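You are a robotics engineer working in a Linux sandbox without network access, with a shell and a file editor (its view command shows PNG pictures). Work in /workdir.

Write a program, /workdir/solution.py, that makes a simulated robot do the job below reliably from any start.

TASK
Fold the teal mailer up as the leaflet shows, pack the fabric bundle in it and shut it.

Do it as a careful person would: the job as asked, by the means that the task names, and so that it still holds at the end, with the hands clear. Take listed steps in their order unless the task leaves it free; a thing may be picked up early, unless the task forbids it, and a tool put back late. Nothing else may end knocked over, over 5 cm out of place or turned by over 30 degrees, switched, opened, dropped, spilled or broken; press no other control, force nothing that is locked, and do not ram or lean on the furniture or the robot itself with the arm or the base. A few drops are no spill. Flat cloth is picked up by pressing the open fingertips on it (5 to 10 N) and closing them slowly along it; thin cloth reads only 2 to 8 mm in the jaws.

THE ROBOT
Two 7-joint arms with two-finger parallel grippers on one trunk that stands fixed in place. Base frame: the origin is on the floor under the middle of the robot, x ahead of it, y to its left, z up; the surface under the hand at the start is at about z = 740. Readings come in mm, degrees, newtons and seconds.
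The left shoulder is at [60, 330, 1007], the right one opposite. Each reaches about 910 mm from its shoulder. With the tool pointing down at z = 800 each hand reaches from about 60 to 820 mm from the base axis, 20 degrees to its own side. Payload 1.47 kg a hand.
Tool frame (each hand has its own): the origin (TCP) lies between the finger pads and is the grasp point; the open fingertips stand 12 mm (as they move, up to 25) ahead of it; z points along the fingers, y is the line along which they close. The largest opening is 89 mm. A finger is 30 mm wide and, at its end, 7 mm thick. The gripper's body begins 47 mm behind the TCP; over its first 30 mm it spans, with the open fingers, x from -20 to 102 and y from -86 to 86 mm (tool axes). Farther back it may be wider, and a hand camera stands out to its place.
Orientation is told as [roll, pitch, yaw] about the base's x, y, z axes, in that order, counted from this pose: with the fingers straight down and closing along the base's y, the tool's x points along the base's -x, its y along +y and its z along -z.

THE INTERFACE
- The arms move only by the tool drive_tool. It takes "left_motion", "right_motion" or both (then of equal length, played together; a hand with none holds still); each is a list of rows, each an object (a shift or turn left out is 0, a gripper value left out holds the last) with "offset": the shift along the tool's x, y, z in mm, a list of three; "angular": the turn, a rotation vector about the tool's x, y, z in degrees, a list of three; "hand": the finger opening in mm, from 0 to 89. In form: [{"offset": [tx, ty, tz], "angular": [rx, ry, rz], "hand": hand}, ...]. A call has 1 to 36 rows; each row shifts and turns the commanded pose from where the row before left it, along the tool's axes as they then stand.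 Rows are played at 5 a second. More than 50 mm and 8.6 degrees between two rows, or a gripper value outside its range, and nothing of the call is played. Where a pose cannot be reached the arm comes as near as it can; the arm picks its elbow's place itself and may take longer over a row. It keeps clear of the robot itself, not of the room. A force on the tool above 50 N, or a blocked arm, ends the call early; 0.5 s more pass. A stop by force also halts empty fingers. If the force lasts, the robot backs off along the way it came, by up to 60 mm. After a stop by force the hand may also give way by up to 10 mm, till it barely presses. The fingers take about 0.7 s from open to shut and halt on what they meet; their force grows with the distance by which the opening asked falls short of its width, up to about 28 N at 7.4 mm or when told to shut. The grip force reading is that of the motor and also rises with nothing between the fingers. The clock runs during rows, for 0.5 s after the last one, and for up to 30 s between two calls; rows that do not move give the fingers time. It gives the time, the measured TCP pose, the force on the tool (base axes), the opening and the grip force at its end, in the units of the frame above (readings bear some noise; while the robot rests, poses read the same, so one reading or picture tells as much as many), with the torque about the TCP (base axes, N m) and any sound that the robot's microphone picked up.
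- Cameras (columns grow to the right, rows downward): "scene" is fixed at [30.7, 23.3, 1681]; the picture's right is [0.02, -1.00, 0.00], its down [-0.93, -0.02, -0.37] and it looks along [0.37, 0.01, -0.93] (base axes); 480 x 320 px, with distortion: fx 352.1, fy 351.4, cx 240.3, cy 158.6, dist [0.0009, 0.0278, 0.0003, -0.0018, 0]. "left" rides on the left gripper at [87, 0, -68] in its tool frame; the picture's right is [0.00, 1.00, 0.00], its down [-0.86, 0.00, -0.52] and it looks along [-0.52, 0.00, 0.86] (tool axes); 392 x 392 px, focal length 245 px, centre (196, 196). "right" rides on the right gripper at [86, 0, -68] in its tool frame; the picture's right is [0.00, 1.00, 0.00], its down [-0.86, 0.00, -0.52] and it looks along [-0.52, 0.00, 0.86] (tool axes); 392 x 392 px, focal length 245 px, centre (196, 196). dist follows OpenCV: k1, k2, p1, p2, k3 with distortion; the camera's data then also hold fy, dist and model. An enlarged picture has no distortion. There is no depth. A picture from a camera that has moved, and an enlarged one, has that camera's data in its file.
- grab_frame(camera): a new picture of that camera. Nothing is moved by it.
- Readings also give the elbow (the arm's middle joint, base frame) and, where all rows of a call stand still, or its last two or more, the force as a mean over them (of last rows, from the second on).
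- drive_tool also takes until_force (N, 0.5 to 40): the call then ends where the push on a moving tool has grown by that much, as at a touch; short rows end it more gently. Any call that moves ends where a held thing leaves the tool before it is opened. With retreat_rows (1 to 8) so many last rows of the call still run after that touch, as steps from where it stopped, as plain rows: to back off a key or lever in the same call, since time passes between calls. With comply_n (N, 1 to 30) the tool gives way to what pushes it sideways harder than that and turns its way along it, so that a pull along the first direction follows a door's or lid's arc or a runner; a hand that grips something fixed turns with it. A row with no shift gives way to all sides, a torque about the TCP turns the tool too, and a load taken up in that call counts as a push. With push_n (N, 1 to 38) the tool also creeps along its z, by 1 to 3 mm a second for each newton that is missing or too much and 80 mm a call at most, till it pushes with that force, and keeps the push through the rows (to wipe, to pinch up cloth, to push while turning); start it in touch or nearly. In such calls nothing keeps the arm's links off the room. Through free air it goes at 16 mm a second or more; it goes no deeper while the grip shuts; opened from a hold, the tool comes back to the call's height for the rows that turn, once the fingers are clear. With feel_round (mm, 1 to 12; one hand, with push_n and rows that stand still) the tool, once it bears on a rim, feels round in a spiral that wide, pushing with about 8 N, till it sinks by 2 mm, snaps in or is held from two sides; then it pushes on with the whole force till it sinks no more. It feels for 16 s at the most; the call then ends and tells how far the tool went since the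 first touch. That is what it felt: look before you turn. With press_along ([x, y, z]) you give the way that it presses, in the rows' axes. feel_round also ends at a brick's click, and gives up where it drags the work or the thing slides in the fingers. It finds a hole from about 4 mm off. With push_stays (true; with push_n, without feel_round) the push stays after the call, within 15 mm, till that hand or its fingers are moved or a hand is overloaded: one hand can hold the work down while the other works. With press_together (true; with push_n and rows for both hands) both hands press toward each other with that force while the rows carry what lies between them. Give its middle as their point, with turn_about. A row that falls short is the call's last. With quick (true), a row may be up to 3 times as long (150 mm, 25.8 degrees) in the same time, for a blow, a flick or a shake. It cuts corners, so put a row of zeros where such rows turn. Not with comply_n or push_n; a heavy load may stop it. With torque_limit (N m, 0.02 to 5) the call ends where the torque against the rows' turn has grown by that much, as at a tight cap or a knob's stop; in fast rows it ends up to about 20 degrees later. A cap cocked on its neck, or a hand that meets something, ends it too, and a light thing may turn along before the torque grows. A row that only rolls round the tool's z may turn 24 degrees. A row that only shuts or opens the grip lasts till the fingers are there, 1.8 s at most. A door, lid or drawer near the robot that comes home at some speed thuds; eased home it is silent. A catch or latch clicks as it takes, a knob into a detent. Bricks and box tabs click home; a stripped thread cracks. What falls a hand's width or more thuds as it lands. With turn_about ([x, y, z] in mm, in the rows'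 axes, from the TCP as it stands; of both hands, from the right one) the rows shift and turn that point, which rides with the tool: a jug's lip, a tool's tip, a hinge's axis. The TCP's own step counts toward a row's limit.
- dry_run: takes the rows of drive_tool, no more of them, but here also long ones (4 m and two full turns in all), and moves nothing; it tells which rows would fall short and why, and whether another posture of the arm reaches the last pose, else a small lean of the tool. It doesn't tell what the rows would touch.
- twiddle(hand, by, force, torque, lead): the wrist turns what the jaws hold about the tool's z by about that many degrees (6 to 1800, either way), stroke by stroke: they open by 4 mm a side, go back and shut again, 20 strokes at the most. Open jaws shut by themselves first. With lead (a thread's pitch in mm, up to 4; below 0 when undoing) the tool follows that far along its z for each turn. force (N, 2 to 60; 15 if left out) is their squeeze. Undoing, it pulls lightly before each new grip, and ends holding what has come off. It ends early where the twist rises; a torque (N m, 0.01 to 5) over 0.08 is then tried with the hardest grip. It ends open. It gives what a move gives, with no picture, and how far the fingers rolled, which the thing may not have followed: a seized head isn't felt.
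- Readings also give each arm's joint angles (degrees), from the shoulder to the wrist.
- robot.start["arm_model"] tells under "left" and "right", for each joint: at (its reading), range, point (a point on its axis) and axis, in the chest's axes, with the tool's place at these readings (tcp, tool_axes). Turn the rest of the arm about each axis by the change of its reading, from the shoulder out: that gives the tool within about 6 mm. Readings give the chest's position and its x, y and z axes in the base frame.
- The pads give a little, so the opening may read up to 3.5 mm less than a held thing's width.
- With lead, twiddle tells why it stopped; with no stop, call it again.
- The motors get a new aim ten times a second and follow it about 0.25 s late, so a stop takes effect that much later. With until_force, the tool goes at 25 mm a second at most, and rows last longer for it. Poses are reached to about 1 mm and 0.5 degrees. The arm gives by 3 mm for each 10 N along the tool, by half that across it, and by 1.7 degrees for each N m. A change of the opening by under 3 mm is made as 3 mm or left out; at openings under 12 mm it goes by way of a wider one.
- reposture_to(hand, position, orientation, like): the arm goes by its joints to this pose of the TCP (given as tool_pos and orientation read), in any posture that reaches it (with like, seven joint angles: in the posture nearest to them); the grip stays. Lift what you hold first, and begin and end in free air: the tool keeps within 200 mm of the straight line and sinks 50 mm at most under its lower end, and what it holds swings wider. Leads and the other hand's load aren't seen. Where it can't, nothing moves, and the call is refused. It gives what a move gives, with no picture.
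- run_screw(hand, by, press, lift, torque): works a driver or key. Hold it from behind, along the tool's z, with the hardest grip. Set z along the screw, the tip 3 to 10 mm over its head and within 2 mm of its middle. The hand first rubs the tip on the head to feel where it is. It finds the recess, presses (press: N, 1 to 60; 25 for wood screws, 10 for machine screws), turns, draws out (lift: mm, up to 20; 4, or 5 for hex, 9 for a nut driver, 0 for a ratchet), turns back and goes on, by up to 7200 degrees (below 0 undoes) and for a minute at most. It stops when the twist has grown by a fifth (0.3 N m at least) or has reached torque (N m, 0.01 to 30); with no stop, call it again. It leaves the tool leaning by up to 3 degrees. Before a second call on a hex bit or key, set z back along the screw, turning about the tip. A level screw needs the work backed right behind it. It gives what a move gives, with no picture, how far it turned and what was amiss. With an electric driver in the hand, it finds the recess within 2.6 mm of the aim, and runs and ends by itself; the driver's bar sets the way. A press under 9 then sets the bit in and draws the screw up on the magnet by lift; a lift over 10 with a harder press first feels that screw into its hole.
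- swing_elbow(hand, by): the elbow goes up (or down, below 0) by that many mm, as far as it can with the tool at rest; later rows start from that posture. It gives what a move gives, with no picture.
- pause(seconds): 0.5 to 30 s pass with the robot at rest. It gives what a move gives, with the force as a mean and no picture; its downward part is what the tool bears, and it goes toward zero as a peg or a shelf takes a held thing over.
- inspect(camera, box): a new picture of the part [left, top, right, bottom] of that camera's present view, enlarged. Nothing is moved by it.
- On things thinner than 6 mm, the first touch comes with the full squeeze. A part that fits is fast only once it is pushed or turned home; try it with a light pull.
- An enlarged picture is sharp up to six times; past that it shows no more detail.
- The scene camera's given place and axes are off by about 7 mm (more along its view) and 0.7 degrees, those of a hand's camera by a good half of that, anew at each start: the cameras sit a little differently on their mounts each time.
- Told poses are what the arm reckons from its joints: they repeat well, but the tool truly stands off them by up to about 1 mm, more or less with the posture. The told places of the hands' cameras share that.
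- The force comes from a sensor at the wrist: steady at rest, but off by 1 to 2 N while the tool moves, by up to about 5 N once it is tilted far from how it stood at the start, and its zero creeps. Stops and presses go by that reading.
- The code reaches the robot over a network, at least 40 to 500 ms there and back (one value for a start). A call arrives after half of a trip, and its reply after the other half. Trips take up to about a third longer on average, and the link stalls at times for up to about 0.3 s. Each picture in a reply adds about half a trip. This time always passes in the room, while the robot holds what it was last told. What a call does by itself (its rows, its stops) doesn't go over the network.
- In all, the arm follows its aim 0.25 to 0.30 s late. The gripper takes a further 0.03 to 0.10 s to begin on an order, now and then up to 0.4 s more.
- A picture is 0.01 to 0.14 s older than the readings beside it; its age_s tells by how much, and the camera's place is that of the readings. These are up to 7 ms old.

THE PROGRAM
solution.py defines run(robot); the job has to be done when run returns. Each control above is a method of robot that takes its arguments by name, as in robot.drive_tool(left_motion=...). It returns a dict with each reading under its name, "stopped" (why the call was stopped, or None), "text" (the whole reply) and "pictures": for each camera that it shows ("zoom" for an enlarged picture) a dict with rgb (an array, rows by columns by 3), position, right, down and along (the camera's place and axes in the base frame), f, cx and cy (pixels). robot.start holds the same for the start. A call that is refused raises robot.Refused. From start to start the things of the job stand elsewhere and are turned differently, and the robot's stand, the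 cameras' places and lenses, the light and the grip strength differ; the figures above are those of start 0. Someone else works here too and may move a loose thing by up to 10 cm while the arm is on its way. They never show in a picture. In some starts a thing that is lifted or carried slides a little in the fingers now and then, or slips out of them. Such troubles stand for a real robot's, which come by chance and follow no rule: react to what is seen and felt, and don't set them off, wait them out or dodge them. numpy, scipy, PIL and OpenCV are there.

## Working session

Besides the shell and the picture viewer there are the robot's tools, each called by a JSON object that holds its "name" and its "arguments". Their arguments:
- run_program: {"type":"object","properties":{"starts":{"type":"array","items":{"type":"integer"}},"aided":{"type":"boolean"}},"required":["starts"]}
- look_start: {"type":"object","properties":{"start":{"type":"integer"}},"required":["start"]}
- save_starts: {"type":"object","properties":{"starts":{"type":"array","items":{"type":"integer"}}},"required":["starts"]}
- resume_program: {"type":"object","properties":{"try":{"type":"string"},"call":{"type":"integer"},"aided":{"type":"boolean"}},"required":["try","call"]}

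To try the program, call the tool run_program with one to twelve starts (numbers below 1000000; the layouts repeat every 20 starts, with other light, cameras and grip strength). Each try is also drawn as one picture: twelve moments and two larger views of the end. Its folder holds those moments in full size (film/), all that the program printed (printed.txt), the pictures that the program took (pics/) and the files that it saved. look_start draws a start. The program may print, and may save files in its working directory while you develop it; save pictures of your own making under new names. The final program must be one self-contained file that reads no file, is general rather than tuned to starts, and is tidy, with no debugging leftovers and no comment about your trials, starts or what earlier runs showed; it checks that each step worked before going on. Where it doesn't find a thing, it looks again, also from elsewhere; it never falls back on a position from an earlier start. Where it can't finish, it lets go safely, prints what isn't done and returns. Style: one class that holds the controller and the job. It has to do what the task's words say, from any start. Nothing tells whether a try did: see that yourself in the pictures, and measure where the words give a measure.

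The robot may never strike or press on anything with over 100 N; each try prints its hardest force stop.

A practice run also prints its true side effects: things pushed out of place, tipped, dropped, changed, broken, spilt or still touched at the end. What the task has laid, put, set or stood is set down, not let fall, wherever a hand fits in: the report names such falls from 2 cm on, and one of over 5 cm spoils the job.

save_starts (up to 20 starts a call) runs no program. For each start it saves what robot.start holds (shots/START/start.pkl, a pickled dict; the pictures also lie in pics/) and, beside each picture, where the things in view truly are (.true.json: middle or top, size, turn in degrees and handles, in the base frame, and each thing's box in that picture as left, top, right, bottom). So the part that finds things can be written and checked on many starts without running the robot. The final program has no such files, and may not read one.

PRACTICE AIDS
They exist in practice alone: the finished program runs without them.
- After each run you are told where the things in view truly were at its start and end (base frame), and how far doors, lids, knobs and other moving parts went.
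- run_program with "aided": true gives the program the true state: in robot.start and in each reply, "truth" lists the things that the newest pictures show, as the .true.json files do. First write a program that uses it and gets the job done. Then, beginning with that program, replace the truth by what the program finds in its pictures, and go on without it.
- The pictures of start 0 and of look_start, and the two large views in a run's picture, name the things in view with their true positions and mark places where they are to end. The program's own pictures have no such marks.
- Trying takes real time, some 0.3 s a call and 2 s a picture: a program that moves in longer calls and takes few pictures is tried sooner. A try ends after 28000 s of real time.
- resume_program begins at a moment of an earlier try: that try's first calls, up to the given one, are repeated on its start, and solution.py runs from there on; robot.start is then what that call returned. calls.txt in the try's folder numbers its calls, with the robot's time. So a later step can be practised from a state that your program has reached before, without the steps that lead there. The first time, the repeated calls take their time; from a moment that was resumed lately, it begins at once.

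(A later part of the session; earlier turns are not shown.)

```bash
cd /workdir && cat dev/lib.py
```

```text
import numpy as np, cv2, pickle
from scipy.spatial.transform import Rotation as Rot, Slerp
np.set_printoptions(precision=1,suppress=True,linewidth=200)
R0=np.diag([-1.,1.,-1.])
A=lambda *a: np.array(a,float)
def rpy(r,p,y): return Rot.from_euler('xyz',[r,p,y],degrees=True).as_matrix()@R0
def to_rpy(R): return Rot.from_matrix(R@R0).as_euler('xyz',degrees=True)
def rot(ax,deg): 
    ax=np.asarray(ax,float); return Rot.from_rotvec(ax/np.linalg.norm(ax)*np.radians(deg)).as_matrix()
class Dev:
    def __init__(s,robot):
        s.r=robot; s.last=dict(robot.start); s.n=0
        s.cmd={}; s.log=[]
        for h in ('left','right'): s.sync(h)
        s.T={}
        s.note(robot.start)
    def note(s,r):
        if r.get('pictures') and r.get('truth'): s.T={t['name'].replace('teal mailer ',''):t for t in r['truth']}
        for k,v in r.items(): s.last[k]=v
    def pose(s,h): return np.array(s.last[h+'_tool_pos'],float), rpy(*s.last[h+'_orientation'])
    def sync(s,h): s.cmd[h]=s.pose(h)
    def force(s,h): return np.array(s.last[h+'_force'])
    def plan(s,h,way,step=40,ang=8):
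        p,R=s.cmd[h]; out=[]
        for w in way:
            q,Q=w[0],w[1]; g=w[2] if len(w)>2 else None
            n=w[3] if len(w)>3 else None
            q=p if q is None else np.array(q,float); Q=R if Q is None else Q
            rv=Rot.from_matrix(R.T@Q).as_rotvec()
            k=max(1,int(np.ceil(max(np.linalg.norm(q-p)/step,np.degrees(np.linalg.norm(rv))/ang))),n or 1)
            for i in range(1,k+1):
                out.append((p+(q-p)*i/k,R@Rot.from_rotvec(rv*i/k).as_matrix(),g))
            p,R=q,Q
        return out
    def rows(s,h,pl):
        p,R=s.cmd[h]; out=[]
        for q,Q,g in pl:
            d={'offset':(R.T@(q-p)).tolist(),'angular':np.degrees(Rot.from_matrix(R.T@Q).as_rotvec()).tolist()}
            if g is not None: d['hand']=float(g)
            out.append(d); p,R=q,Q
        return out
    def go(s,left=None,right=None,step=40,ang=8,show=False,**kw):
        pl={h:s.plan(h,w,step,ang) for h,w in (('left',left),('right',right)) if w}
        n=max(len(v) for v in pl.values())
        for h in pl: pl[h]+= [pl[h][-1]]*(n-len(pl[h]))
        for i in range(0,n,36):
            a={h+'_motion':s.rows(h,pl[h][i:i+36]) for h in pl}
            r=s.r.drive_tool(**a,**kw); s.note(r); s.n+=1
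            if show: print(r['text'])
            for l in r['text'].split('\n'):
                if ('reach' in l or 'sound' in l or 'click' in l or 'short' in l or 'hear' in l or 'micro' in l) : print('!!',l[:170])
            for h in pl: s.cmd[h]=pl[h][i:i+36][-1][:2]
            s.log.append(f"{s.n} t{r['t']} "+' '.join(f"{h[0]}{'*' if h in pl else ' '} {A(*r[h+'_tool_pos'])-s.cmd[h][0]} F{s.force(h)} g{r[h+'_opening']}" for h in s.cmd)+' '+r['text'].replace('\n',' | ')[:0]); open('log.txt','w').write('\n'.join(s.log))
            if r['stopped'] or kw.get('push_n') or kw.get('comply_n'):
                if r['stopped']: print('STOP',r['stopped'])
                for h in pl: s.sync(h)
                if r['stopped']: break
        return r
    def look(s,cam='scene'):
        r=s.r.grab_frame(camera=cam); s.note(r); return r['pictures'][cam]
    def zoom(s,cam,box):
        r=s.r.inspect(camera=cam,box=[int(b) for b in box]); s.note(r); return r['pictures']['zoom']
    def zoom_at(s,P,half,cam='scene'):
        c=s.r.start['pictures'][cam] if 'pictures' in s.r.start and cam in s.r.start['pictures'] else s.cam0
        d=np.array(P,float)-c['position']; z=d@c['along']
        u=c['cx']+c['f']*(d@c['right'])/z; v=c['cy']+c['f']*(d@c['down'])/z
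        w=half*c['f']/z
        return s.zoom(cam,[max(0,u-1.5*w),max(0,v-w),min(480,u+1.5*w),min(320,v+w)])
    def angles(s):
        ab=lambda n:''.join(w[0] for w in n.split()).upper()
        return ' '.join(f"{ab(n)}={t['now']:.0f}" for n,t in sorted(s.T.items()) if 'now' in t and abs(t['now'])>0.4)
    def st(s,tag=''):
        m=s.T.get('teal mailer',{})
        print(tag,'t',s.last['t'],*[f"{h[0].upper()} {A(*s.last[h+'_tool_pos'])} F{s.force(h)} g{s.last[h+'_opening']}" for h in ('left','right')],'|',m.get('centre'),m.get('yaw'),m.get('tilt'),s.angles())
def tipz(g):
    c=(g/2-9)/55.0
    return 55*np.sqrt(1-c*c)-29.9
def at(P,R,g,y=0.0,x=0.0,back=0.0):
    "TCP such that the tool point (x, y, tip-back) is at P"
    return np.array(P,float)-R@A(x,y,tipz(g)-back)
class Frame:
    def __init__(s,x,y,yaw,z=740.):
        s.o=A(x,y,z); s.yaw=yaw; s.M=rot([0,0,1],yaw)
    def p(s,u,v,z): return s.o+s.M@A(u,v,z)
    def R(s,r,p,y): return s.M@rpy(r,p,y)
    def inv(s,P): return s.M.T@(np.array(P,float)-s.o)
PIV={'back wall':(54,0),'front wall':(-54,0),'left back ear':(78.2,99.8),'right back ear':(78.2,-99.8),'left front ear':(-78.2,99.8),'right front ear':(-78.2,-99.8),
 'left inner wall':(0,157),'right inner wall':(0,-157),'left lid wing':(151.7,92),'right lid wing':(151.7,-92),'left outer wall':(0,103.2),'right outer wall':(0,-103.2),
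 'left wall top':(0,150.2),'right wall top':(0,-150.2),'lid':(101,0),'tuck flap':(205.7,0)}
def true_frame(T):
    a=np.array([PIV[n] for n in T if n in PIV]+[(0,0)]);b=np.array([T[n]['pivot'][:2] for n in T if n in PIV]+[T['teal mailer']['centre'][:2]])
    a0,b0=a-a.mean(0),b-b.mean(0)
    y=np.arctan2((a0[:,0]*b0[:,1]-a0[:,1]*b0[:,0]).sum(),(a0*b0).sum())
    c=b.mean(0)-np.array([[np.cos(y),-np.sin(y)],[np.sin(y),np.cos(y)]])@a.mean(0)
    return Frame(c[0],c[1],np.degrees(y))
def hand(F,yaw,lean=0,az=0):
    "tool down, turned by yaw, its top leaning by lean toward azimuth az (mailer frame)"
    return F.M@rot([-np.sin(np.radians(az)),np.cos(np.radians(az)),0],lean)@rpy(0,0,yaw)
SG={'left':1,'right':-1}
def turn_way(d,h,P,yaw0,yaw1,g=None):
    n=max(1,int(abs(yaw1-yaw0)//80)+1); p0=d.cmd[h][0]
    return [(p0+(np.array(P)-p0)*i/n,rpy(0,0,yaw0+(yaw1-yaw0)*i/n),g) for i in range(1,n+1)]
def cur_yaw(d,h):
    y=to_rpy(d.cmd[h][1])[2]
    return (y+35)%360-35 if h=='left' else -((-y+35)%360-35)
def push(d,h,n,along=(0,0,-1),rows=6,**kw):
    R=d.cmd[h][1]
    return d.go(**{h:[(None,None,None,rows)]},push_n=n,press_along=(R.T@A(*along)).tolist(),**kw)
def home(d):
    for h in SG:
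        r=d.r.reposture_to(hand=h,position=[400,SG[h]*230,980],orientation=[0,0,0],like=[18,-10,0,130,0,60,-162]); d.note(r); d.sync(h)
def wait(n=2): return (None,None,None,n)
def hold(d,h,P,R,g,force=18,x=0):
    "press the fingertips on P till the force is there"
    d.go(**{h:[(at(P+[0,0,30],R,g,x=x),R,g),(at(P+[0,0,3],R,g,x=x),None,None,3),(at(P-[0,0,3],R,g,x=x),None,None,3),wait()]})
    for i in range(4):
        f=d.force(h)
        if f[2]>force-2.5: break
        d.go(**{h:[(d.cmd[h][0]+A(0,0,-min(4,(force-f[2])/3.)),None,None,2),wait()]})
def cage(d,F,G):
    k=1 if F.yaw>G.yaw else -1; g=60; Z=-1.2
    def pose(F,h,out,z):
        s=SG[h]; R=hand(F,180,5.5,90*s); return at(F.p(s*k*(70+out),s*(153+out),z),R,g,y=-s*g/2),R
    d.go(**{h:turn_way(d,h,pose(F,h,12,100)[0],cur_yaw(d,h),F.yaw+180*SG[h],g)+[pose(F,h,12,12)] for h in SG})
    d.go(**{h:[pose(F,h,12,Z)+(None,3),pose(F,h,0,Z)+(None,4)] for h in SG}); print('in',*[(A(*d.last[h+'_tool_pos'])-d.cmd[h][0],d.force(h)) for h in SG])
    n=int(max(np.linalg.norm(F.o-G.o)/10,abs(F.yaw-G.yaw)/3))+2
    Fs=[Frame(*(F.o+(G.o-F.o)*i/n)[:2],F.yaw+(G.yaw-F.yaw)*i/n) for i in range(1,n+1)]
    d.go(**{h:[pose(f,h,0,Z) for f in Fs]+[wait()] for h in SG}); print('cage',*[(A(*d.last[h+'_tool_pos'])-d.cmd[h][0],d.force(h)) for h in SG])
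    d.go(**{h:[pose(G,h,8,1)+(None,2),pose(G,h,8,150)] for h in SG})
    d.look(); T=true_frame(d.T); print('caged',T.o-G.o,round(T.yaw-G.yaw,2)); return T
def bear(d,**want):
    "lower the hands till each presses with its force"
    for i in range(6):
        w={h:[(d.cmd[h][0]-A(0,0,np.clip((n-d.force(h)[2])/3.5,1,4)),None,None,1),wait(2)] for h,n in want.items() if d.force(h)[2]<n*.85}
        if not w: break
        d.go(**w)
def cage(d,F,G):
    k=1 if F.yaw>G.yaw else -1; g=60; Z={h:-1. for h in SG}
    def pose(F,h,out,z):
        s=SG[h]; R=hand(F,180,5.5,90*s); return at(F.p(s*k*(70+out),s*(153+out),z),R,g,y=-s*g/2),R
    d.go(**{h:turn_way(d,h,pose(F,h,12,100)[0],cur_yaw(d,h),F.yaw+180*SG[h],g)+[pose(F,h,12,12),pose(F,h,12,-1)+(None,3),wait()] for h in SG})
    bear(d,left=5,right=5)
    for h in SG: Z[h]=d.cmd[h][0][2]-pose(F,h,12,0)[0][2]
    n=int(max(np.linalg.norm(F.o-G.o)/10,abs(F.yaw-G.yaw)/3))+2
    Fs=[Frame(*(F.o+(G.o-F.o)*i/n)[:2],F.yaw+(G.yaw-F.yaw)*i/n) for i in range(1,n+1)]
    d.go(**{h:[pose(F,h,0,Z[h])+(None,4)]+[pose(f,h,0,Z[h]) for f in Fs]+[wait()] for h in SG}); print('cage',Z,*[(A(*d.last[h+'_tool_pos'])-d.cmd[h][0],d.force(h)) for h in SG])
    d.go(**{h:[pose(G,h,8,1)+(None,2),pose(G,h,8,150)] for h in SG})
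    d.look(); T=true_frame(d.T); print('caged',T.o-G.o,round(T.yaw-G.yaw,2)); return T
def rep(d,F,tag,pic=None,half=170):
    if pic is not None: d.zoom_at(F.p(*pic),half)
    m=d.T.get('teal mailer')
    print(tag,*[f"{h[0]}{F.inv(d.last[h+'_tool_pos'])}F{d.force(h)}" for h in SG],*((F.inv(m['centre'])[:2] if m else '',m and m['yaw'],d.angles()) if pic is not None else ()))
class Flap:
    "finger side against a flap: hinge point (u,v), outward azimuth az, length L"
    def __init__(s,d,F,h,H,az,L,yaw,g):
        s.__dict__.update(locals()); s.n=A(np.cos(np.radians(az)),np.sin(np.radians(az)),0)
        s.x=15 if abs((yaw-az+180)%360-180)<90 else -15
    def pose(s,r,z,lean=0):
        R=hand(s.F,s.yaw,lean,s.az); return at(s.F.p(*(A(*s.H,0)+s.n*r)[:2],z),R,s.g,x=s.x),R,s.g
    def arc(s,a,r,drop=0,lean=0):
        c,n=np.cos(np.radians(a)),np.sin(np.radians(a))
        return s.pose(r*c+1.5*n,1.5+r*n-1.5*c-drop,lean)
    def go(s,way,**kw): return s.d.go(**{s.h:way},**kw)
    def seat(s):
        s.go([s.pose(s.L+8,20),s.pose(s.L+8,5)+(3,),s.pose(s.L+8,-.5)+(3,),wait()]); bear(s.d,**{s.h:3})
        s.z0=s.d.cmd[s.h][0][2]-s.pose(0,0)[0][2]

def base(d,F=None):
    d.look(); T=d.T
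    a,b=A(*T['left outer wall']['pivot']),A(*T['right outer wall']['pivot']); e=a-b
    c=A(*T['teal mailer']['centre']); y=np.degrees(np.arctan2(-e[0],e[1]))
    return Frame(*((a+b)/2+c)[:2]/2,y)
class Flap:
    "finger side against a flap: hinge point (u,v), outward azimuth az, length L"
    def __init__(s,d,F,h,H,az,L,yaw,g):
        s.__dict__.update(locals()); s.n=A(np.cos(np.radians(az)),np.sin(np.radians(az)),0); s.e=np.cross([0,0,1],s.n)
        s.k=1 if abs((yaw-az+180)%360-180)<90 else -1
    def pose(s,r,z,lean=0,roll=0,skew=0):
        R=s.F.M@rot([0,0,1],skew)@rot(s.e,lean)@rot(s.n,roll)@rpy(0,0,s.yaw)
        return at(s.F.p(*(A(*s.H,0)+s.n*r-s.e*(s.g/2+5))[:2],z),R,s.g,x=15*s.k,y=-s.k*(s.g/2+5)),R,s.g
    def arc(s,a,r,drop=0,lean=0,roll=0,skew=0):
        c,n=np.cos(np.radians(a)),np.sin(np.radians(a))
        return s.pose(r*c+1.5*n+drop*np.tan(np.radians(-lean)),1.5+r*n-1.5*c-drop,lean,roll,skew)
    def go(s,way,**kw): return s.d.go(**{s.h:way},**kw)
    def seat(s,skew=0):
        r=s.L+7+s.g*np.radians(skew)
        s.go([s.pose(r,20,skew=skew),wait()]); s.d.sync(s.h)
        s.go([s.pose(r,5,skew=skew)+(3,),s.pose(r,-1,skew=skew)+(3,),wait()]); bear(s.d,**{s.h:3})
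        s.z0=s.d.cmd[s.h][0][2]-s.pose(0,0)[0][2]
class Holder:
    def __init__(s,d,F,h,u,v,yaw,lean,az,g,force):
        s.__dict__.update(locals()); s.R=hand(F,yaw,lean,az); s.x=(15 if abs((yaw-az)%360-180)<90 else -15) if lean else 0
        d.go(**{h:[s.pose(25)+(4,),s.pose(3)+(3,),s.pose(-3)+(3,),wait()]}); bear(d,**{h:force})
    def pose(s,z): return at(s.F.p(s.u,s.v,z),s.R,s.g,x=s.x),s.R,s.g
    def free(s,z=25):
        s.d.go(**{s.h:[(s.pose(3)[0],None,min(89,s.g+8),3),(s.pose(z)[0],None)]})
import os
def variant(): return int(os.getcwd().split('start')[-1])//20
def unit(az,el=0):
    a,e=np.radians(az),np.radians(el); return A(np.cos(a)*np.cos(e),np.sin(a)*np.cos(e),np.sin(e))
def fingers(g,which=(-1,1),top=45):
    "points on the fingers, tool frame"
    return np.array([(x,k*(g/2+t*(6+.42*s)),tipz(g)-s) for k in which for x in np.linspace(-15,15,16) for t in (0,1) for s in np.arange(0,top,1.5)])
class Hinge:
    "flap of length L on a hinge through P (box frame): out = its way when flat, inn = the way it folds"
    def __init__(s,F,P,out,inn,L): s.F=F; s.P=F.p(*P); s.out=F.M@A(*out); s.inn=F.M@A(*inn); s.L=L
    def axes(s,a):
        c,n=np.cos(np.radians(a)),np.sin(np.radians(a)); return c*s.out+n*s.inn, n*s.out-c*s.inn
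    def lay(s,a,r,R,g,ref=(0,0),gap=0,which=(-1,1)):
        "pose with the fingers against the outer face, tip point ref at radius r"
        e,n=s.axes(a); q=(fingers(g,which)-A(*ref,tipz(g)))@R.T
        m=q@e+r<=s.L
        return at(s.P+e*r+n*(1.5+gap-(q[m]@n).min()),R,g,x=ref[0],y=ref[1]),R,g
    def pt(s,a,r,off=1.5):
        e,n=s.axes(a); return s.P+e*r+n*off
def push_to(d,h,way,n,k,tol=.15,tries=5):
    "step along way till the hand pushes with n"
    way=np.array(way,float)
    for i in range(tries):
        f=-d.force(h)@way
        if abs(f-n)<max(1,tol*n): break
        d.go(**{h:[(d.cmd[h][0]+way*np.clip((n-f)/k,-4,4),None,None,2),wait(1)]})
class Hold:
    def __init__(s,d,F,h,u,v,yaw,lean,az,g):
        s.__dict__.update(locals()); s.R=hand(F,yaw,lean,az); s.x=(15 if abs((yaw-az)%360-180)<90 else -15) if lean else 0; s.z=s.R[:,2]
    def pose(s,z,deep=0): return at(s.F.p(s.u,s.v,z),s.R,s.g,x=s.x)+s.z*deep,s.R,s.g
    def way(s,n,z0=25): return [s.pose(z0),s.pose(4)+(4,),s.pose(3,n/2.6)+(3,)]
    def firm(s,n):
        for i in range(4):
            f=s.d.force(s.h)[2]
            if f>.87*n: break
            s.d.go(**{s.h:[(s.d.cmd[s.h][0]+s.z*min(4,(n-f)/2.4),None,None,2),wait(1)]})
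    def down(s,n,z0=25): s.d.go(**{s.h:s.way(n,z0)+[wait(1)]}); s.firm(n); return s
    def off(s,z=25): return [(s.pose(3)[0],None,min(89,s.g+8),3),(s.pose(z)[0],None,None,2)]
    def free(s,z=25): s.d.go(**{s.h:s.off(z)})
import re
def _go(s,left=None,right=None,step=40,ang=8,**kw):
    pl={h:s.plan(h,w,step,ang) for h,w in (('left',left),('right',right)) if w}
    n=max(len(v) for v in pl.values())
    for h in pl: pl[h]+= [pl[h][-1]]*(n-len(pl[h]))
    tries=0
    while len(next(iter(pl.values()))):
        r=s.r.drive_tool(**{h+'_motion':s.rows(h,pl[h][:36]) for h in pl},**kw); s.note(r); s.n+=1; old=dict(s.cmd)
        for l in r['text'].split('\n'):
            if ('reach' in l or 'sound' in l or 'click' in l or 'short' in l or 'hear' in l or 'micro' in l) : print('!!',l[:170])
        for h in pl: s.cmd[h]=pl[h][:36][-1][:2]
        s.log.append(f"{s.n} t{r['t']} "+' '.join(f"{h[0]}{'*' if h in pl else ' '} {A(*r[h+'_tool_pos'])-s.cmd[h][0]} F{s.force(h)} g{r[h+'_opening']}" for h in s.cmd)); open('log.txt','w').write('\n'.join(s.log))
        if r['stopped']:
            print('STOP',r['stopped'][:90])
            for h in SG: s.sync(h)
            if 'held thing' not in r['stopped'] or tries>3: break
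            tries+=1; k=max(0,int(re.search(r'row (\d+)',r['stopped']).group(1))-1); rest={}
            for h in SG:
                w=pl[h][k:] if h in pl else [old[h]+(None,)]*len(next(iter(pl.values()))[k:])
                rest[h]=s.plan(h,[w[0]+(3,)],1e9,1e9)+w[1:]
            pl=rest
        else: pl={h:v[36:] for h,v in pl.items()}
    if kw.get('push_n') or kw.get('comply_n'):
        for h in pl: s.sync(h)
    return r
Dev.go=_go
def firm(d,h,n,tries=4):
    "press straight down with n, with no force to the side"
    z=d.cmd[h][1][:,2]
    for i in range(tries):
        f=d.force(h); side=A(f[0],f[1],0)
        if abs(f[2]-n)<.12*n and np.linalg.norm(side)<.12*n: break
        d.go(**{h:[(d.cmd[h][0]+z*np.clip((n-f[2])/2.4,-5,5)+side/2.2,None,None,2),wait(1)]})
Hold.firm=lambda s,n: firm(s.d,s.h,n)
def lay(s,a,r,R,g,ref=(0,0),gap=0,which=(-1,1),top=45):
    e,n=s.axes(a); q=(fingers(g,which,top)-A(*ref,tipz(g)))@R.T
    m=q@e+r<=s.L
    return at(s.P+e*r+n*(1.5+gap-(q[m]@n).min()),R,g,x=ref[0],y=ref[1]),R,g
Hinge.lay=lay
def resume(robot):
    d=Dev(robot); d.cam0=None; d.cam0=d.look(); return d
def _zoom_at(s,P,half,cam='scene'):
    c=getattr(s,'cam0',None) or s.r.start['pictures'][cam]
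    d=np.array(P,float)-c['position']; z=d@c['along']
    u=c['cx']+c['f']*(d@c['right'])/z; v=c['cy']+c['f']*(d@c['down'])/z
    w=half*c['f']/z
    return s.zoom(cam,[max(0,u-1.5*w),max(0,v-w),min(480,u+1.5*w),min(320,v+w)])
Dev.zoom_at=_zoom_at
def base(d,F=None):
    d.look(); T={n:t for n,t in d.T.items() if n in ('front wall','back wall','left outer wall','right outer wall','teal mailer')}
    if 'teal mailer' not in T: print('no base'); return F
    if 'left outer wall' in T or 'right outer wall' in T: return true_frame(T)
    c=T['teal mailer']; return Frame(*c['centre'][:2],c['yaw']+90)
OTHER={'left':'right','right':'left'}
def fly(d,F,top=240,**to):
    "to: hand=(pose, yaw): up, over (turning at the hand's own side) and down to the pose"
    ways={}
    for h,(w,yaw) in to.items():
        p=d.cmd[h][0]; y0=cur_yaw(d,h); y1=F.yaw+yaw; z=max(p[2],F.o[2]+top); way=[(A(p[0],p[1],z),rpy(0,0,y0))]
        if abs(y1-y0)>40:
            q=F.p(10,200*SG[h],0); q[2]=z; n=int(abs(y1-y0)//80)+1; way+=[(q,None)]+[(q,rpy(0,0,y0+(y1-y0)*i/n)) for i in range(1,n+1)]
        ways[h]=way+[(A(w[0][0],w[0][1],z),w[1],w[2]),w]
    d.go(step=48,ang=8.4,**ways)
def fly(d,F,top=240,**to):
    "to: hand=(pose, yaw): up, over (turning at the hand's own side) and down to the pose"
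    turn=[h for h in to if abs(F.yaw+to[h][1]-cur_yaw(d,h))>60]; z=F.o[2]+top
    if turn:
        d.go(step=48,**{h:[(A(*d.cmd[h][0][:2],max(d.cmd[h][0][2],z)),None),(F.p(10,210*SG[h],290),rpy(0,0,cur_yaw(d,h)))] for h in turn})
        for h in turn:
            y=F.yaw+to[h][1]; r=d.r.reposture_to(hand=h,position=F.p(10,210*SG[h],290).tolist(),orientation=[0,0,(y+180)%360-180],like=[18,-10,0,130,0,60,-162+abs(y)]); d.note(r); d.sync(h)
            print('reposture',h,r['t'],r.get(h+'_joint angles'))
    ways={}
    for h,(w,yaw) in to.items():
        p=d.cmd[h][0]; ways[h]=[(A(p[0],p[1],max(p[2],z)),None),(A(w[0][0],w[0][1],z),w[1],w[2]),w]
    d.go(step=48,ang=8.4,**ways)

SHOW=['']
def _angles(s):
    ab=lambda n:''.join(w[0] for w in n.split()).upper()
    return ' '.join(f"{ab(n)}={t['now']:.0f}" for n,t in sorted(s.T.items()) if 'now' in t and abs(t['now'])>0.4 and re.search(SHOW[0],ab(n)))
Dev.angles=_angles
def resume(robot):
    d=Dev(robot); d.cam0=None; d.cam0=d.look()
    for h in SG:
        f=d.force(h)[2]
        if f>15: d.cmd[h]=(d.cmd[h][0]-A(6.3,-3.7*SG[h],11.7)*f/24,d.cmd[h][1])
    return d
```

```bash
cd /workdir && for f in s1 s2 s3 s4 s5 m; do echo "##### $f"; cat dev/$f.py; done; cat mk.sh show.sh
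```

```text
##### s1
def overbend(d,h,W,x,g,goal):
    for i in range(8):
        p,R=d.pose(h); q=p+R@A(x,0,tipz(g))-W.P; q=A(q@W.out,q@W.inn); r=np.linalg.norm(q)
        a=np.degrees(np.arctan2(q[1],q[0])+1.5/r); f=np.linalg.norm(d.force(h)); print('  est',round(a,1),round(r,1),d.force(h))
        if a>goal-1 or f>32: break
        e,n=W.axes(a); d.go(**{h:[(d.cmd[h][0]-n*min(4,1+np.radians(goal-a)*r*1.2),None,None,2),wait(1)]})
def front(d,F,ph='left',hh='right'):
    g=89; U=F.M[:,0]; see=(0,0,30); k=SG[ph]; go=lambda p=None,h=None: d.go(**{ph:p,hh:h})
    H=Hold(d,F,hh,78,0,180,25,0,89); R=hand(F,0,2,0); P=lambda u,z,R=R: (at(F.p(u,0,z),R,g,x=-15),R,g)
    go(turn_way(d,ph,F.p(-130,100*k,130),cur_yaw(d,ph),F.yaw,g)+[P(-108,25)],turn_way(d,hh,F.p(110,-80*k,130),cur_yaw(d,hh),F.yaw-180*k,89)+[H.pose(40)])
    d.sync('left'); d.sync('right'); H.down(20)
    go([P(-108,4)+(3,),P(-108,-2)+(2,),wait(1)]); push_to(d,ph,(0,0,-1),3,2.5)
    z=d.cmd[ph][0][2]-P(0,0)[0][2]; n=9
    go([P(-101,z+.3)+(2,),P(-101+n/2,z+.8)+(3,),wait(1)]); push_to(d,ph,U,n,1.8); rep(d,F,'edge')
    r=54-F.inv(d.cmd[ph][0]+R@A(-15,0,tipz(g)))[0]; print('r',r,'z',z)
    B=Hinge(F,(54,0,1.5),(-1,0,0),(0,0,1),155); arc=lambda a,r: (at(B.pt(a,r,1.5-z),R,g,x=-15),R,g)
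    go([arc(a,r) for a in list(np.arange(1.5,16,1.5))+list(np.arange(17,36,2))]+[wait(1)]); rep(d,F,'35')
    go([arc(a,r) for a in np.arange(32,19,-3)]+[arc(17,r+3),arc(14,r+6),arc(13,r+9),arc(13,162),wait(1)])
    R=hand(F,0,26,180); W=Hinge(F,(-54,0,1.5),(-1,0,0),(0,0,1),47)
    go([P(-112,25,R),P(-104,15.5,R),P(-90,15.5,R)+(3,),wait(1)])
    H2=Hold(d,F,hh,0,0,180,25,0,89)
    go(None,H.off(25)+[H2.pose(25)])
    go([wait(3),P(-84,18,R)+(3,),P(-80,21,R)+(3,),wait(1)],[H2.pose(15),H2.pose(3)+(4,),H2.pose(3,7)+(3,),wait(1)]); H2.firm(18)
    L=lambda a: W.lay(a,34,hand(F,0,np.interp(a,(90,150),(26,5)),180),g,ref=(-15,0))
    go([L(a) for a in list(range(54,97,6))+list(range(85,34,-10))])
    go(None,H2.off(10)); F=base(d); W=Hinge(F,(-54,0,1.5),(-1,0,0),(0,0,1),47)
    H3=Hold(d,F,hh,35,0,180,25,0,89);  H3.down(18,10)
    L=lambda a: W.lay(a,np.interp(a,(90,140),(34,40)),hand(F,0,np.interp(a,(90,150),(26,5)),180),g,ref=(-15,0))
    go([L(a) for a in range(42,151,6)]+[L(157)+(2,),wait(1)]); overbend(d,ph,W,-15,g,160)
    rep(d,F,f'over',see)
    go([L(160)+(3,)]+[L(b) for b in range(150,74,-10)]+[P(-80,70,R)])
    H3.free(90)
def back(d,F,ph='left',hh='right'):
    g=89; see=(60,0,70); k=SG[ph]; v=-10*k; C=Hinge(F,(54,v,1.5),(1,0,0),(0,0,1),194); go=lambda p=None,h=None: d.go(**{ph:p,hh:h})
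    H=Hold(d,F,hh,0,-182*k,180-90*k,25,-90*k,89); R=hand(F,0,8,0); P=lambda u,z: (at(F.p(u,v,z),R,g,x=15),R,g)
    go([(F.p(-90,60*k,130),hand(F,0)),(F.p(100,100*k,130),None)],turn_way(d,hh,F.p(0,-200*k,130),F.yaw-180*k,F.yaw-270*k,89)+[H.pose(40)]); d.sync(hh); H.down(18)
    L=lambda a,r,lean: C.lay(a,r,hand(F,0,lean,0),g,ref=(15,0))
    go([P(256,90),P(254,8)+(4,),P(241,8)+(3,),wait(1)])
    go([(at(C.pt(a,190)+R[:,2]*24,R,g,x=15),R,g) for a in range(12,73,4)]+[wait(1)])
    M=lambda a: L(a,np.interp(a,(128,138),(168,40)),np.interp(a,(105,128,140,155),(8,18,18,10)))
    go([M(a) for a in list(range(80,126,5))+list(range(128,139))+[144,150]]+[M(157)+(2,),wait(1)]); overbend(d,ph,C,15,g,160)
    rep(d,F,f'over',see,230)
    go([M(160)+(3,)]+[M(b) for b in [150,140,136,134,132,130,128]+list(range(120,69,-8))]+[P(130,230)])
    H.free(100); d.look(); print(d.angles())
##### s2
def ear_way(F,h,k,w=87):
    "k=1 back ear, -1 front ear"
    s=SG[h]; up=A(k*np.cos(np.radians(w)),0,np.sin(np.radians(w))); inn=A(-k*up[2],0,k*up[0])
    E=Hinge(F,A(54*k,99.8*s,1.5)+up*16,(0,s,0),inn,52); out=[]
    for a in range(-54,163,8):
        lean=np.interp(a,(100,160),(28,32)) if k>0 else np.interp(a,(20,100),(0,10)); az=np.interp(a,(-54,-20,15,100),(50,75,90,165)) if k>0 else 110
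        R=hand(F,270*s,lean,az*s); p=E.lay(a,38+9*np.cos(np.radians(a)),R,0,top=24)[0]
        p[2]+=F.o[2]+(20 if k>0 else 17)-(p+R[:,2]*tipz(0))[2]
        out.append((p,R,0))
    return out
def ears(d,F,h):
    s=SG[h]; o=OTHER[h]; go=lambda p=None,q=None: d.go(**{h:p,o:q}); see=(0,60*s,40)
    H=Hold(d,F,o,-16,-40*s,-10*s,8,-90*s,0); H.x=0
    up=lambda w,z,v=0,u=0: (w[0]+F.M@A(u,v*s,z),w[1],0)
    W=ear_way(F,h,1)
    fly(d,F,**{h:(up(W[0],30,25,15),270*s),o:(H.pose(30),-10*s)})
    d.sync(h); d.sync(o); H.down(27); rep(d,F,'held')
    go([up(W[0],0,0,8)]+W+[wait(1)]); rep(d,F,'back ear',see)
    V=ear_way(F,h,-1)
    go(W[-2:-10:-2]+[up(W[-10],45,15,-10),up(V[0],55),up(V[0],0)+(3,)]+V+[wait(1)]); rep(d,F,'front ear',see)
    go(V[-2:-10:-2]+[up(V[-10],60,10),up(V[-10],100,60)]); H.free(100); rep(d,F,'done',see)
##### s3
def chain(F,h,t1,t2,u=0):
    s=SG[h]; D=lambda a: A(0,s*np.cos(np.radians(a)),np.sin(np.radians(a)))
    return Hinge(F,A(u,103.2*s,1.5)+47*D(t1)+6.8*D(t1+t2),(0,s,0),(0,0,1),50)
def roll_way(F,h,u=-10):
    s=SG[h]; out=[]
    for phi in range(70,241,10):
        t1=np.interp(phi,(70,150),(42,90)); W=chain(F,h,t1,min(phi-t1-10,98),u)
        lean=np.interp(phi,(180,230),(20,0)); R=hand(F,s*lean*np.interp(phi,(90,150),(1.2,.8)),lean,90*s)
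        for g in range(54,5,-1):
            p=W.lay(phi,np.interp(phi,(90,180,240),(26,40,42)),R,g,ref=(0,-s*g/2),which=(-s,))[0]
            q=(p+fingers(g,(s,))@R.T-F.o)@F.M*[1,s,1]
            if t1<90 or q[:,1].min()<105.5: break
        out.append((p,R,g))
    for g,v,z in ((26,93,11),(22,95,13),(18,97,15),(14,99,17),(10,100.5,19),(6,101,20)): out.append((at(F.p(u,v*s,z),R,g),R,g))
    return out
def side_start(d,F,h):
    s=SG[h]; o=OTHER[h]; go=lambda p=None,q=None: d.go(**{h:p,o:q}); V=F.M[:,1]*s
    H=Hold(d,F,o,-16,-40*s,-10*s,8,-90*s,0); H.x=0; R=hand(F,270*s,-2,90*s); P=lambda v,z,R=R: (at(F.p(0,v*s,z),R,0,x=-15),R,0)
    fly(d,F,top=130,**{h:(P(212,25),270*s),o:(H.pose(30),-10*s)})
    d.sync(h); d.sync(o); H.down(27)
    go([P(212,4)+(3,),P(212,-2)+(2,),wait(1)]); push_to(d,h,(0,0,-1),3,2.5)
    z=d.cmd[h][0][2]-P(0,0)[0][2]; n=8
    go([P(204,z)+(2,),P(204-n/1.4,z)+(3,),wait(1)]); push_to(d,h,-V,n,1.4); rep(d,F,'edge')
    return z
def three(d,h): return [d.T.get(h+n,{}).get('now') for n in (' outer wall',' wall top',' inner wall')]
def side(d,F,h,z):
    s=SG[h]; o=OTHER[h]; go=lambda p=None,q=None: d.go(**{h:p,o:q}); see=(0,100*s,30)
    lean=lambda a: hand(F,270*s,a,90*s); P=lambda v,z,R: (at(F.p(0,v*s,z),R,0,x=-15),R,0)
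    r=s*F.inv(d.cmd[h][0]+d.cmd[h][1]@A(-15,0,tipz(0)))[1]-152; print('r',r,'z',z)
    B=Hinge(F,(0,152*s,1.5),(0,s,0),(0,0,1),50)
    arc=lambda a,r: (at(B.pt(a,r,1.5-z),lean(np.interp(a,(10,50),(-2,10))),0,x=-15),lean(np.interp(a,(10,50),(-2,10))),0)
    for a0,a1,n in ((3,15,8.3),(18,27,8.3),(30,36,8.3),(39,54,7.5)):
        go([arc(a,r) for a in range(a0,a1+1,3)]+[wait(1)]); d.look(); f=np.linalg.norm(d.force(h)); print(a1,round(r,1),d.force(h),three(d,h))
        r+=np.clip((f-n)/1.5,-1.5,1.5)
    go([P(180,28,lean(18))+(3,),P(171,12,lean(24))+(4,),wait(1)]); rep(d,F,'root',see,110)
    C=Hinge(F,(0,103.2*s,1.5),(0,s,0),(0,0,1),50)
    root=lambda a: (at(C.pt(a,np.interp(a,(12,24,60),(58,55,37)),1.5),lean(np.interp(a,(50,100),(24,8))),0,x=-15),lean(np.interp(a,(50,100),(24,8))),0)
    go([root(a) for a in range(12,55,6)]+[wait(1)]); rep(d,F,'55',see,110)
    go([root(a) for a in range(62,93,6)]+[wait(1)]); rep(d,F,'90',see,110)
    go([root(a) for a in range(80,39,-10)]+[P(175,45,lean(15))+(3,)]); rep(d,F,'free',see,110)
def roll(d,F,h):
    s=SG[h]; o=OTHER[h]; go=lambda p=None,q=None: d.go(**{h:p,o:q}); see=(0,100*s,30); V=F.M[:,1]*s
    W=roll_way(F,h)
    fly(d,F,top=150,**{h:((W[0][0]+V*15,)+W[0][1:],24*s)}); d.sync(h)
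    for a,b in ((0,10),(10,16),(16,21)): go(W[a:b]+[wait(1)]); rep(d,F,f'roll {b} g{d.last[h+"_opening"]}',see,110)
    R=hand(F,0); P=lambda z: (at(F.p(-12,99*s,z),R,0),R,0)
    go([(None,None,30,3),(d.cmd[h][0]+A(0,0,50),None),P(60)+(4,),P(42)+(4,),wait(1)]); push_to(d,h,(0,0,-1),24,2.3); rep(d,F,'seat',see,110)
    go([P(55)+(3,),P(120)]); rep(d,F,'done',see,110)
##### s4
def swing(F,w,P,deg):
    "pose w turned about the line along v through P; positive = toward the robot"
    Q=rot(F.M[:,1],-deg); P=F.p(*P); return (P+Q@(w[0]-P),Q@w[1])+tuple(w[2:])
def holder(d,F,o,v=0):
    H=Hold(d,F,o,-16,v,0,12,180,0); H.x=0; return H
def tuck_way(F,h):
    s=SG[h]; R=hand(F,270*s,90,90*s); P=lambda v,g: (at(F.p(55,v*s,153.2+25),R,0),R,g)
    return P,[swing(F,P(64,0),(55,0,153.2),t) for t in range(5,101,5)]
def tuck(d,F,h):
    s=SG[h]; o=OTHER[h]; go=lambda p=None,q=None: d.go(**{h:p,o:q}); see=(40,0,100)
    P,W=tuck_way(F,h); H=holder(d,F,o); R=hand(F,270*s,45,90*s)
    fly(d,F,**{h:((F.p(55,200*s,210),R,70),270*s),o:(H.pose(30),0)}); d.sync(o); H.down(25)
    go([P(130,70),P(64,70)+(4,),wait(1)]); rep(d,F,'round',see); print(d.last[h+'_joint angles'])
    go([P(64,0)+(4,),wait(1)]); rep(d,F,f'pinch {d.last[h+"_opening"]}',see)
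    go(W+[wait(1)]); rep(d,F,'bent',see); print(d.last[h+'_joint angles'])
    w=W[10]; go(W[-2:9:-2]+[w[:2]+(30,3),(w[0]+F.M@A(0,80*s,0),w[1],30,3)]); rep(d,F,'tuck',see)
    return H
def wing_way(F,h):
    s=SG[h]; R=hand(F,270*s,60,90*s); W=Hinge(F,(55,92*s,100),(0,s,0),(-1,0,0),40); out=[]
    first=[W.lay(a,np.interp(a,(60,100),(31,27)),R,0,ref=(-15,0)) for a in range(-20,126,9)]
    for a in range(50,171,10):
        Q=rot([0,0,1],-s*np.interp(a,(70,120),(15,0)))@R
        for g in range(50,5,-1):
            p=W.lay(a,27,Q,g,ref=(-15,-s*g/2),which=(-s,))[0]
            if F.inv(p+Q@A(-15,s*g/2,tipz(g)))[0]<np.interp(a,(90,140),(64,58.5)): break
        out.append((p,Q,g))
    return first,out
def wing(d,F,h,back=0):
    s=SG[h]; o=OTHER[h]; go=lambda p=None,q=None: d.go(**{h:p,o:q}); see=(40,60*s,100); V=F.M[:,1]*s
    X,W=wing_way(F,h); out=lambda w,v,z=0: (w[0]+V*v+A(0,0,z),)+w[1:]
    go([out(X[0],60,30),X[0]+(3,),wait(1)])
    go(X[:8]+[wait(1)]); rep(d,F,'43',see); go(X[8:]+[wait(1)]); rep(d,F,'124',see)
    go(X[-3:8:-2]+[out(X[9],20)+(2,),out(W[0],15)+(4,),wait(1)]); rep(d,F,'free',see)
    for a,b in ((0,5),(5,9),(9,13)): go(W[a:b]+[wait(1)]); rep(d,F,f'wing {b*10+40} g{d.last[h+"_opening"]}/{W[b-1][2]}',see)
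    go(W[-2:2:-1]+[out(W[3],45)+(3,)]); rep(d,F,'wing',see)
def lean_back(d,F,h,deg=48):
    s=SG[h]; R=hand(F,270*s,60,90*s); P=lambda u,v,z: (at(F.p(u,v*s,z),R,0),R,0)
    way=[swing(F,P(11,58,172),(54.5,0,48.5),-t) for t in range(0,deg+1,6)]
    d.go(**{h:[P(0,125,185),P(0,58,172)+(3,)]+way+[wait(1)]}); rep(d,F,'back',(40,0,100))
    d.go(**{h:way[-2:1:-1]+[P(20,150,200)]}); rep(d,F,'rest',(40,0,100))
##### s5
def bundle(d,F,h='right'):
    d.look(); b=d.T['fabric bundle']; B=A(*b['centre']); yaw=-((-b['yaw']+10)%180-10); see=(0,0,50); go=lambda p: d.go(**{h:p})
    print('bundle',B,b['yaw'],yaw)
    go([(F.p(-20,-100,220),None)]+turn_way(d,h,A(B[0],B[1],880),cur_yaw(d,h),yaw,84)+[(A(B[0],B[1],790),None),(A(B[0],B[1],740+14+tipz(52)),None,None,4)])
    go([(None,None,40,4)]); print('grip',d.last[h+'_opening'],d.last[h+'_finger_force'])
    R=hand(F,-90,3,180); P=lambda u,z: (at(F.p(u,0,z+14),R,52),R)
    go([(A(B[0],B[1],860),None),(F.p(-25,-170,125),hand(F,-90)),P(-25,75)+(None,5),P(-3,55)+(None,2),wait(1)]); rep(d,F,'over',see)
    go([P(0,12)+(None,5),wait(1)]); rep(d,F,'low',see)
    go([P(0,4)+(None,3),wait(1)]); rep(d,F,'down',see)
    go([(None,None,59,3)]); rep(d,F,'open',see)
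    go([P(-3,50)+(None,4),P(-30,110)]); rep(d,F,'out',see); b=d.T.get('fabric bundle'); print(F.inv(b['centre']),b['yaw'],b['tilt'])
def lid_point(lam,rho,tau=0,r=0,off=1.5):
    "point on the outer face: (u, z)"
    l,t=np.radians(lam),np.radians(lam-tau); n=t if r else l
    return A(54.5-rho*np.cos(l)-r*np.cos(t)+off*np.sin(n),48.5+rho*np.sin(l)+r*np.sin(t)+off*np.cos(n))
def shut_way(F,h,lam0,r=28):
    out=[]; s=SG[h]
    steps=[(lam0,35,r+4),(lam0,50,r+4),(lam0-3,60,r+2),(lam0-6,70,r),(lam0-9,80,r),(lam0-12,90,r),(lam0-16,97,r)]+[(l,np.interp(l,(30,60),(108,100)),r) for l in range(85,16,-4)]
    for lam,tau,r in steps:
        lean=np.interp(lam,(25,60,75,110),(15,8,-3,-35)); R=hand(F,-90,lean,180); q=lid_point(lam,104.7,tau,r); n=A(np.sin(np.radians(lam)),np.cos(np.radians(lam)))
        y=A(np.cos(np.radians(lean)),np.sin(np.radians(lean))); g=float(np.clip(((lid_point(lam,0)-q)@n+2.5)/(y@n),10,60))
        if lam>70: g=max(g,36)
        out.append((at(F.p(q[0],0,q[1]),R,g,y=-g/2),R,g,lam,tau))
    return out
def shut(d,F,lam0,h='right',o='left'):
    see=(10,0,80); W=shut_way(F,h,lam0); go=lambda p=None,q=None: d.go(**{h:p,o:q})
    R=hand(F,180,30,0); S=lambda u,z=30,v=0: (at(F.p(u,v,z),R,89,x=-15),R,89); w=lambda a,b: [x[:3] for x in W[a:b]]+[wait(1)]
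    fly(d,F,**{o:(S(130,60,190),180)})
    go([(F.p(-40,0,250),None),(W[0][0]+A(0,0,45),)+W[0][1:3],(W[0][0]+A(0,0,10),)+W[0][1:3],wait(1)]); rep(d,F,'ready',see)
    for a,b in ((0,4),(4,7),(7,12),(12,13),(13,17),(17,21),(21,23),(23,25)):
        a==12 and go(None,[S(110,50),S(70)+(2,),S(56.5)+(3,)]); go(w(a,b)); rep(d,F,f'{W[b-1][3]:.0f}/{W[b-1][4]:.0f} g{d.last[h+"_opening"]}',see)
    p=d.cmd[h][0]; go([(p+F.M@A(-9,0,2),None,None,3),(p+F.M@A(-12,0,50),None,None,4),wait(2)]); rep(d,F,'off',see)
    R=hand(F,-90); P=lambda z: (at(F.p(-36,0,z),R,0),R,0)
    go([P(100)+(4,),P(80),P(48)+(8,),wait(1)]); rep(d,F,'press',see); push_to(d,h,(0,0,-1),12,2.4); rep(d,F,'press',see)
    go([P(60)+(4,),P(150)],[S(80)+(2,),S(90,150)]); d.r.pause(seconds=3); rep(d,F,'done',see)
##### m
def run(robot):
    SHOW[0]="^(L|TF|.LW|BW|FW)$"
    d=resume(robot); F=base(d); H=holder(d,F,'right'); W=wing_way(F,'left')[1]
    d.go(left=W[-2:2:-1]+[(W[3][0]+F.M[:,1]*45,)+W[3][1:]+(3,)]); lean_back(d,F,'left'); H.free(130)
    d.go(left=[(F.p(40,220,240),hand(F,270))]); F=base(d); bundle(d,F); F=base(d); shut(d,F,90.8-d.T['lid']['now'])
#!/bin/bash
cd /workdir; cat dev/lib.py "$@" > solution.py; python3 -m py_compile solution.py
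#!/bin/bash
# montage of the zoom / other pictures of the last run: show.sh cols [pattern] [from] [to]
cd /workdir; d=${RUN:-$(ls -d runs/* | tail -1)}
python3 - "$d" "$@" <<'P'
import sys,glob,cv2,numpy as np,os
d=sys.argv[1];cols=int(sys.argv[2]);pat=sys.argv[3] if len(sys.argv)>3 else '*'
fs=[f for f in sorted(glob.glob(f'{d}/pics/{pat}.png')) if not os.path.basename(f).startswith('000')]
a=int(sys.argv[4]) if len(sys.argv)>4 else 0;b=int(sys.argv[5]) if len(sys.argv)>5 else None
fs=fs[a:b];ims=[]
for f in fs:
    im=cv2.imread(f);im=(255*(im/255.)**.75).astype(np.uint8);cv2.putText(im,os.path.basename(f)[:-4],(4,14),0,.5,(0,255,255),1);ims.append(im)
H=max(i.shape[0] for i in ims);W=max(i.shape[1] for i in ims)
ims=[cv2.copyMakeBorder(i,0,H-i.shape[0],0,W-i.shape[1],0) for i in ims]
while len(ims)%cols: ims.append(ims[0]*0)
cv2.imwrite('a.png',np.vstack([np.hstack(ims[i:i+cols]) for i in range(0,len(ims),cols)]))
print(d,len(fs))
P
```

```bash
cd /workdir && cat runs/051_start15/printed.txt | head -60; tail -60 runs/051_start15/calls.txt | cut -c1-200; ls runs/051_start15/pics runs/051_start15/film
```

```text
back l[125.   80.  171.6]F[-0.2  0.5  1.2] r[-20.5  -0.2  29.1]F[-1.  -1.6 22.9] [-0.2  0. ] -89.0 BW=86 FW=90 LLW=98 L=-41 RLW=91 TF=39
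rest l[ 18.5 171.5 211.4]F[ 0.9 -0.4  0.1] r[-20.4  -0.2  29. ]F[-0.9 -1.8 23.2] [-0.2  0. ] -89.0 BW=89 FW=90 LLW=98 L=-19 RLW=91 TF=41
bundle [ 529. -235.  755.] 160.0 -20.0
grip 42.8 1.2
over l[ 39.  220.7 239.7]F[ 0.4  0.1 -0.3] r[ 0.4 -1.  89.3]F[ 0.3 -0.2  0.7] [ 0.2 -0. ] -89.0 BW=89 FW=90 LLW=98 L=-19 RLW=91 TF=41
low l[ 39.  220.8 239.7]F[ 0.5  0.1 -0.2] r[ 2.6 -1.8 46.4]F[0.2 0.1 0.8] [ 0.2 -0. ] -89.0 BW=89 FW=90 LLW=98 L=-19 RLW=91 TF=41
down l[ 39.  220.8 239.7]F[ 0.4  0.4 -0.1] r[ 3.2 -1.8 38.5]F[-0.1  0.   0.9] [ 0.2 -0. ] -89.0 BW=89 FW=90 LLW=98 L=-19 RLW=91 TF=41
open l[ 39.  220.8 239.7]F[ 0.7  0.2 -0.3] r[ 3.1 -1.9 38.5]F[0.  0.  0.8] [ 2.2 -0.1] -89.0 BW=89 FW=90 LLW=98 L=-19 RLW=91 TF=41
out l[ 38.9 220.7 239.7]F[ 0.2  0.1 -0.2] r[-26.8  -1.  145. ]F[0.4 0.2 1. ] [ 3.2 -0.1] -89.0 BW=89 FW=90 LLW=98 L=-19 RLW=91 TF=41
[ 113.9 -275.7   15. ] 165.0 0
reposture left 594.6 [14.7, -26.5, -3.9, 131.7, -2.0, 74.8, 12.5]
!! right hand out of reach, approached as far as the arm can: row 8 (row 8: the arm is stretched; short by 18.0 mm and 4.0 degrees)
ready l[150.4 189.3  63.9]F[ 0.7 -0.1 -0.2] r[ 99.9  -0.5 232.3]F[0.2 0.4 1.2] [ 0.2 -0.2] -89.0 BW=89 FW=90 LLW=98 L=-19 RLW=91 TF=41
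104/70 g36.0 l[150.1 189.4  63.8]F[ 0.6  0.2 -0.2] r[ 73.8  -0.9 212.3]F[-0.2  0.   1.4] [ 0.2 -0.2] -89.0 BW=89 FW=90 LLW=98 L=-19 RLW=91 TF=41
94/97 g36.0 l[150.1 189.4  63.7]F[0.4 0.2 0. ] r[ 48.7  -0.5 200.4]F[0.3 0.  1.8] [-0.8 -0.2] -89.0 BW=90 FW=90 LLW=98 L=-13 RLW=91 TF=54
69/100 g33.5 l[150.1 189.4  63.8]F[0.3 0.1 0.2] r[ -1.1  -0.7 185.8]F[ 0.6 -0.5  3.6] [-7.8 -0.1] -89.0 BW=91 FW=90 LLW=98 L=-0 RLW=91 TF=69
65/100 g33.5 l[77.1 -0.8 34. ]F[ 0.6 -0.1  0. ] r[ -7.5  -0.6 181.9]F[0.3 0.  3.7] [-7.8 -0.1] -89.0 BW=91 FW=90 LLW=98 L=2 RLW=91 TF=73
49/103 g36.9 l[77.  -0.8 34. ]F[0.3 0.1 0. ] r[-25.3  -0.2 160.9]F[-1.7 -1.   6.4] [-7.8 -0.1] -89.0 BW=91 FW=90 LLW=98 L=10 RLW=91 TF=101
33/107 g42.8 l[77.  -0.7 34. ]F[ 0.4  0.1 -0.1] r[-33.3   0.4 135.8]F[-2.   0.1  7.1] [-0.8  1.8] -89.0 BW=91 FW=90 LLW=98 L=24 RLW=91 TF=112
25/108 g48.4 l[77.3 -0.7 34. ]F[ 1.4 -0.4 -0.6] r[-33.7   0.  120.4]F[-1.4  0.3  4.6] [3.2 1.8] -89.0 BW=91 FW=90 LLW=98 L=26 RLW=91 TF=113
17/108 g59.6 l[77.4 -0.7 34. ]F[ 1.6  0.  -0.3] r[-27.3  -1.2 105.4]F[-0.9  0.2  2.6] [2.2 1.8] -89.0 BW=91 FW=90 LLW=98 L=3 RLW=91 TF=100
off l[76.8 -0.9 33.9]F[ 0.2 -0.2  0. ] r[-42.6  -1.  153.5]F[0.2 0.3 0.3] [0.2 1.8] -89.0 BW=91 FW=90 LLW=98 L=1 RLW=91 TF=65
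press l[76.9 -0.8 33.9]F[ 0.5  0.  -0.2] r[-38.3  -1.   97.1]F[-0.4  0.2  0.8] [0.2 1.8] -89.0 BW=91 FW=90 LLW=98 L=1 RLW=91 TF=65
press l[76.9 -0.8 33.9]F[ 0.4 -0.1  0. ] r[-37.2  -1.4  76.5]F[-0.2  0.4  0.7] [0.2 1.8] -89.0 BW=91 FW=90 LLW=98 L=1 RLW=91 TF=65
done l[ 90.5  15.1 162.6]F[ 0.1  0.2 -0.3] r[-46.2  -0.2 198.4]F[-0.2  0.3  1.1] [-48.2 -27.5] -77.0 BW=90 FW=90 LLW=98 L=4 RLW=91 TF=61
270 545.1 s inspect
271 545.8 s grab_frame
272 546.4 s grab_frame
273 552.0 s drive_tool
274 556.2 s drive_tool
275 556.7 s inspect
276 559.7 s drive_tool
277 560.2 s inspect
278 562.8 s drive_tool
279 565.4 s drive_tool
280 565.8 s grab_frame
281 566.5 s grab_frame
282 571.1 s drive_tool
283 573.2 s drive_tool
284 578.2 s drive_tool
285 578.6 s inspect
286 580.9 s drive_tool
287 581.4 s inspect
288 583.4 s drive_tool
289 583.8 s inspect
290 586.0 s drive_tool
291 586.5 s inspect
292 589.0 s drive_tool
293 589.4 s inspect
294 590.0 s grab_frame
295 591.8 s drive_tool
296 594.6 s reposture_to
297 598.1 s drive_tool
298 600.7 s drive_tool
299 601.2 s inspect
300 603.3 s drive_tool
301 603.8 s inspect
302 605.7 s drive_tool
303 606.1 s inspect
304 608.7 s drive_tool
305 609.2 s inspect
306 613.1 s drive_tool
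307 614.4 s drive_tool
308 614.9 s inspect
309 617.0 s drive_tool
310 617.4 s inspect
311 619.6 s drive_tool
312 620.1 s inspect
313 621.9 s drive_tool
314 622.3 s inspect
315 624.1 s drive_tool
316 624.5 s inspect
317 627.5 s drive_tool
318 627.9 s inspect
319 631.8 s drive_tool
320 632.2 s inspect
321 634.0 s drive_tool
322 635.5 s drive_tool
323 637.2 s drive_tool
324 638.7 s drive_tool
325 640.3 s drive_tool
326 640.7 s inspect
327 646.0 s drive_tool
328 650.0 s pause
329 650.5 s inspect
runs/051_start15/film:
00_460s.png
01_486s.png
02_513s.png
03_542s.png
04_546s.png
05_546s.png
06_546s.png
07_566s.png
08_566s.png
09_590s.png
10_622s.png
11_651s.png

runs/051_start15/pics:
324_zoom.json
324_zoom.png
325_scene.json
325_scene.png
326_scene.json
326_scene.png
329_zoom.json
329_zoom.png
331_zoom.json
331_zoom.png
334_scene.json
334_scene.png
335_scene.json
335_scene.png
339_zoom.json
339_zoom.png
341_zoom.json
341_zoom.png
343_zoom.json
343_zoom.png
345_zoom.json
345_zoom.png
347_zoom.json
347_zoom.png
348_scene.json
348_scene.png
353_zoom.json
353_zoom.png
355_zoom.json
355_zoom.png
357_zoom.json
357_zoom.png
359_zoom.json
359_zoom.png
362_zoom.json
362_zoom.png
364_zoom.json
364_zoom.png
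366_zoom.json
366_zoom.png
369_zoom.json
369_zoom.png
371_zoom.json
371_zoom.png
373_zoom.json
373_zoom.png
375_zoom.json
375_zoom.png
381_zoom.json
381_zoom.png
384_zoom.json
384_zoom.png
```

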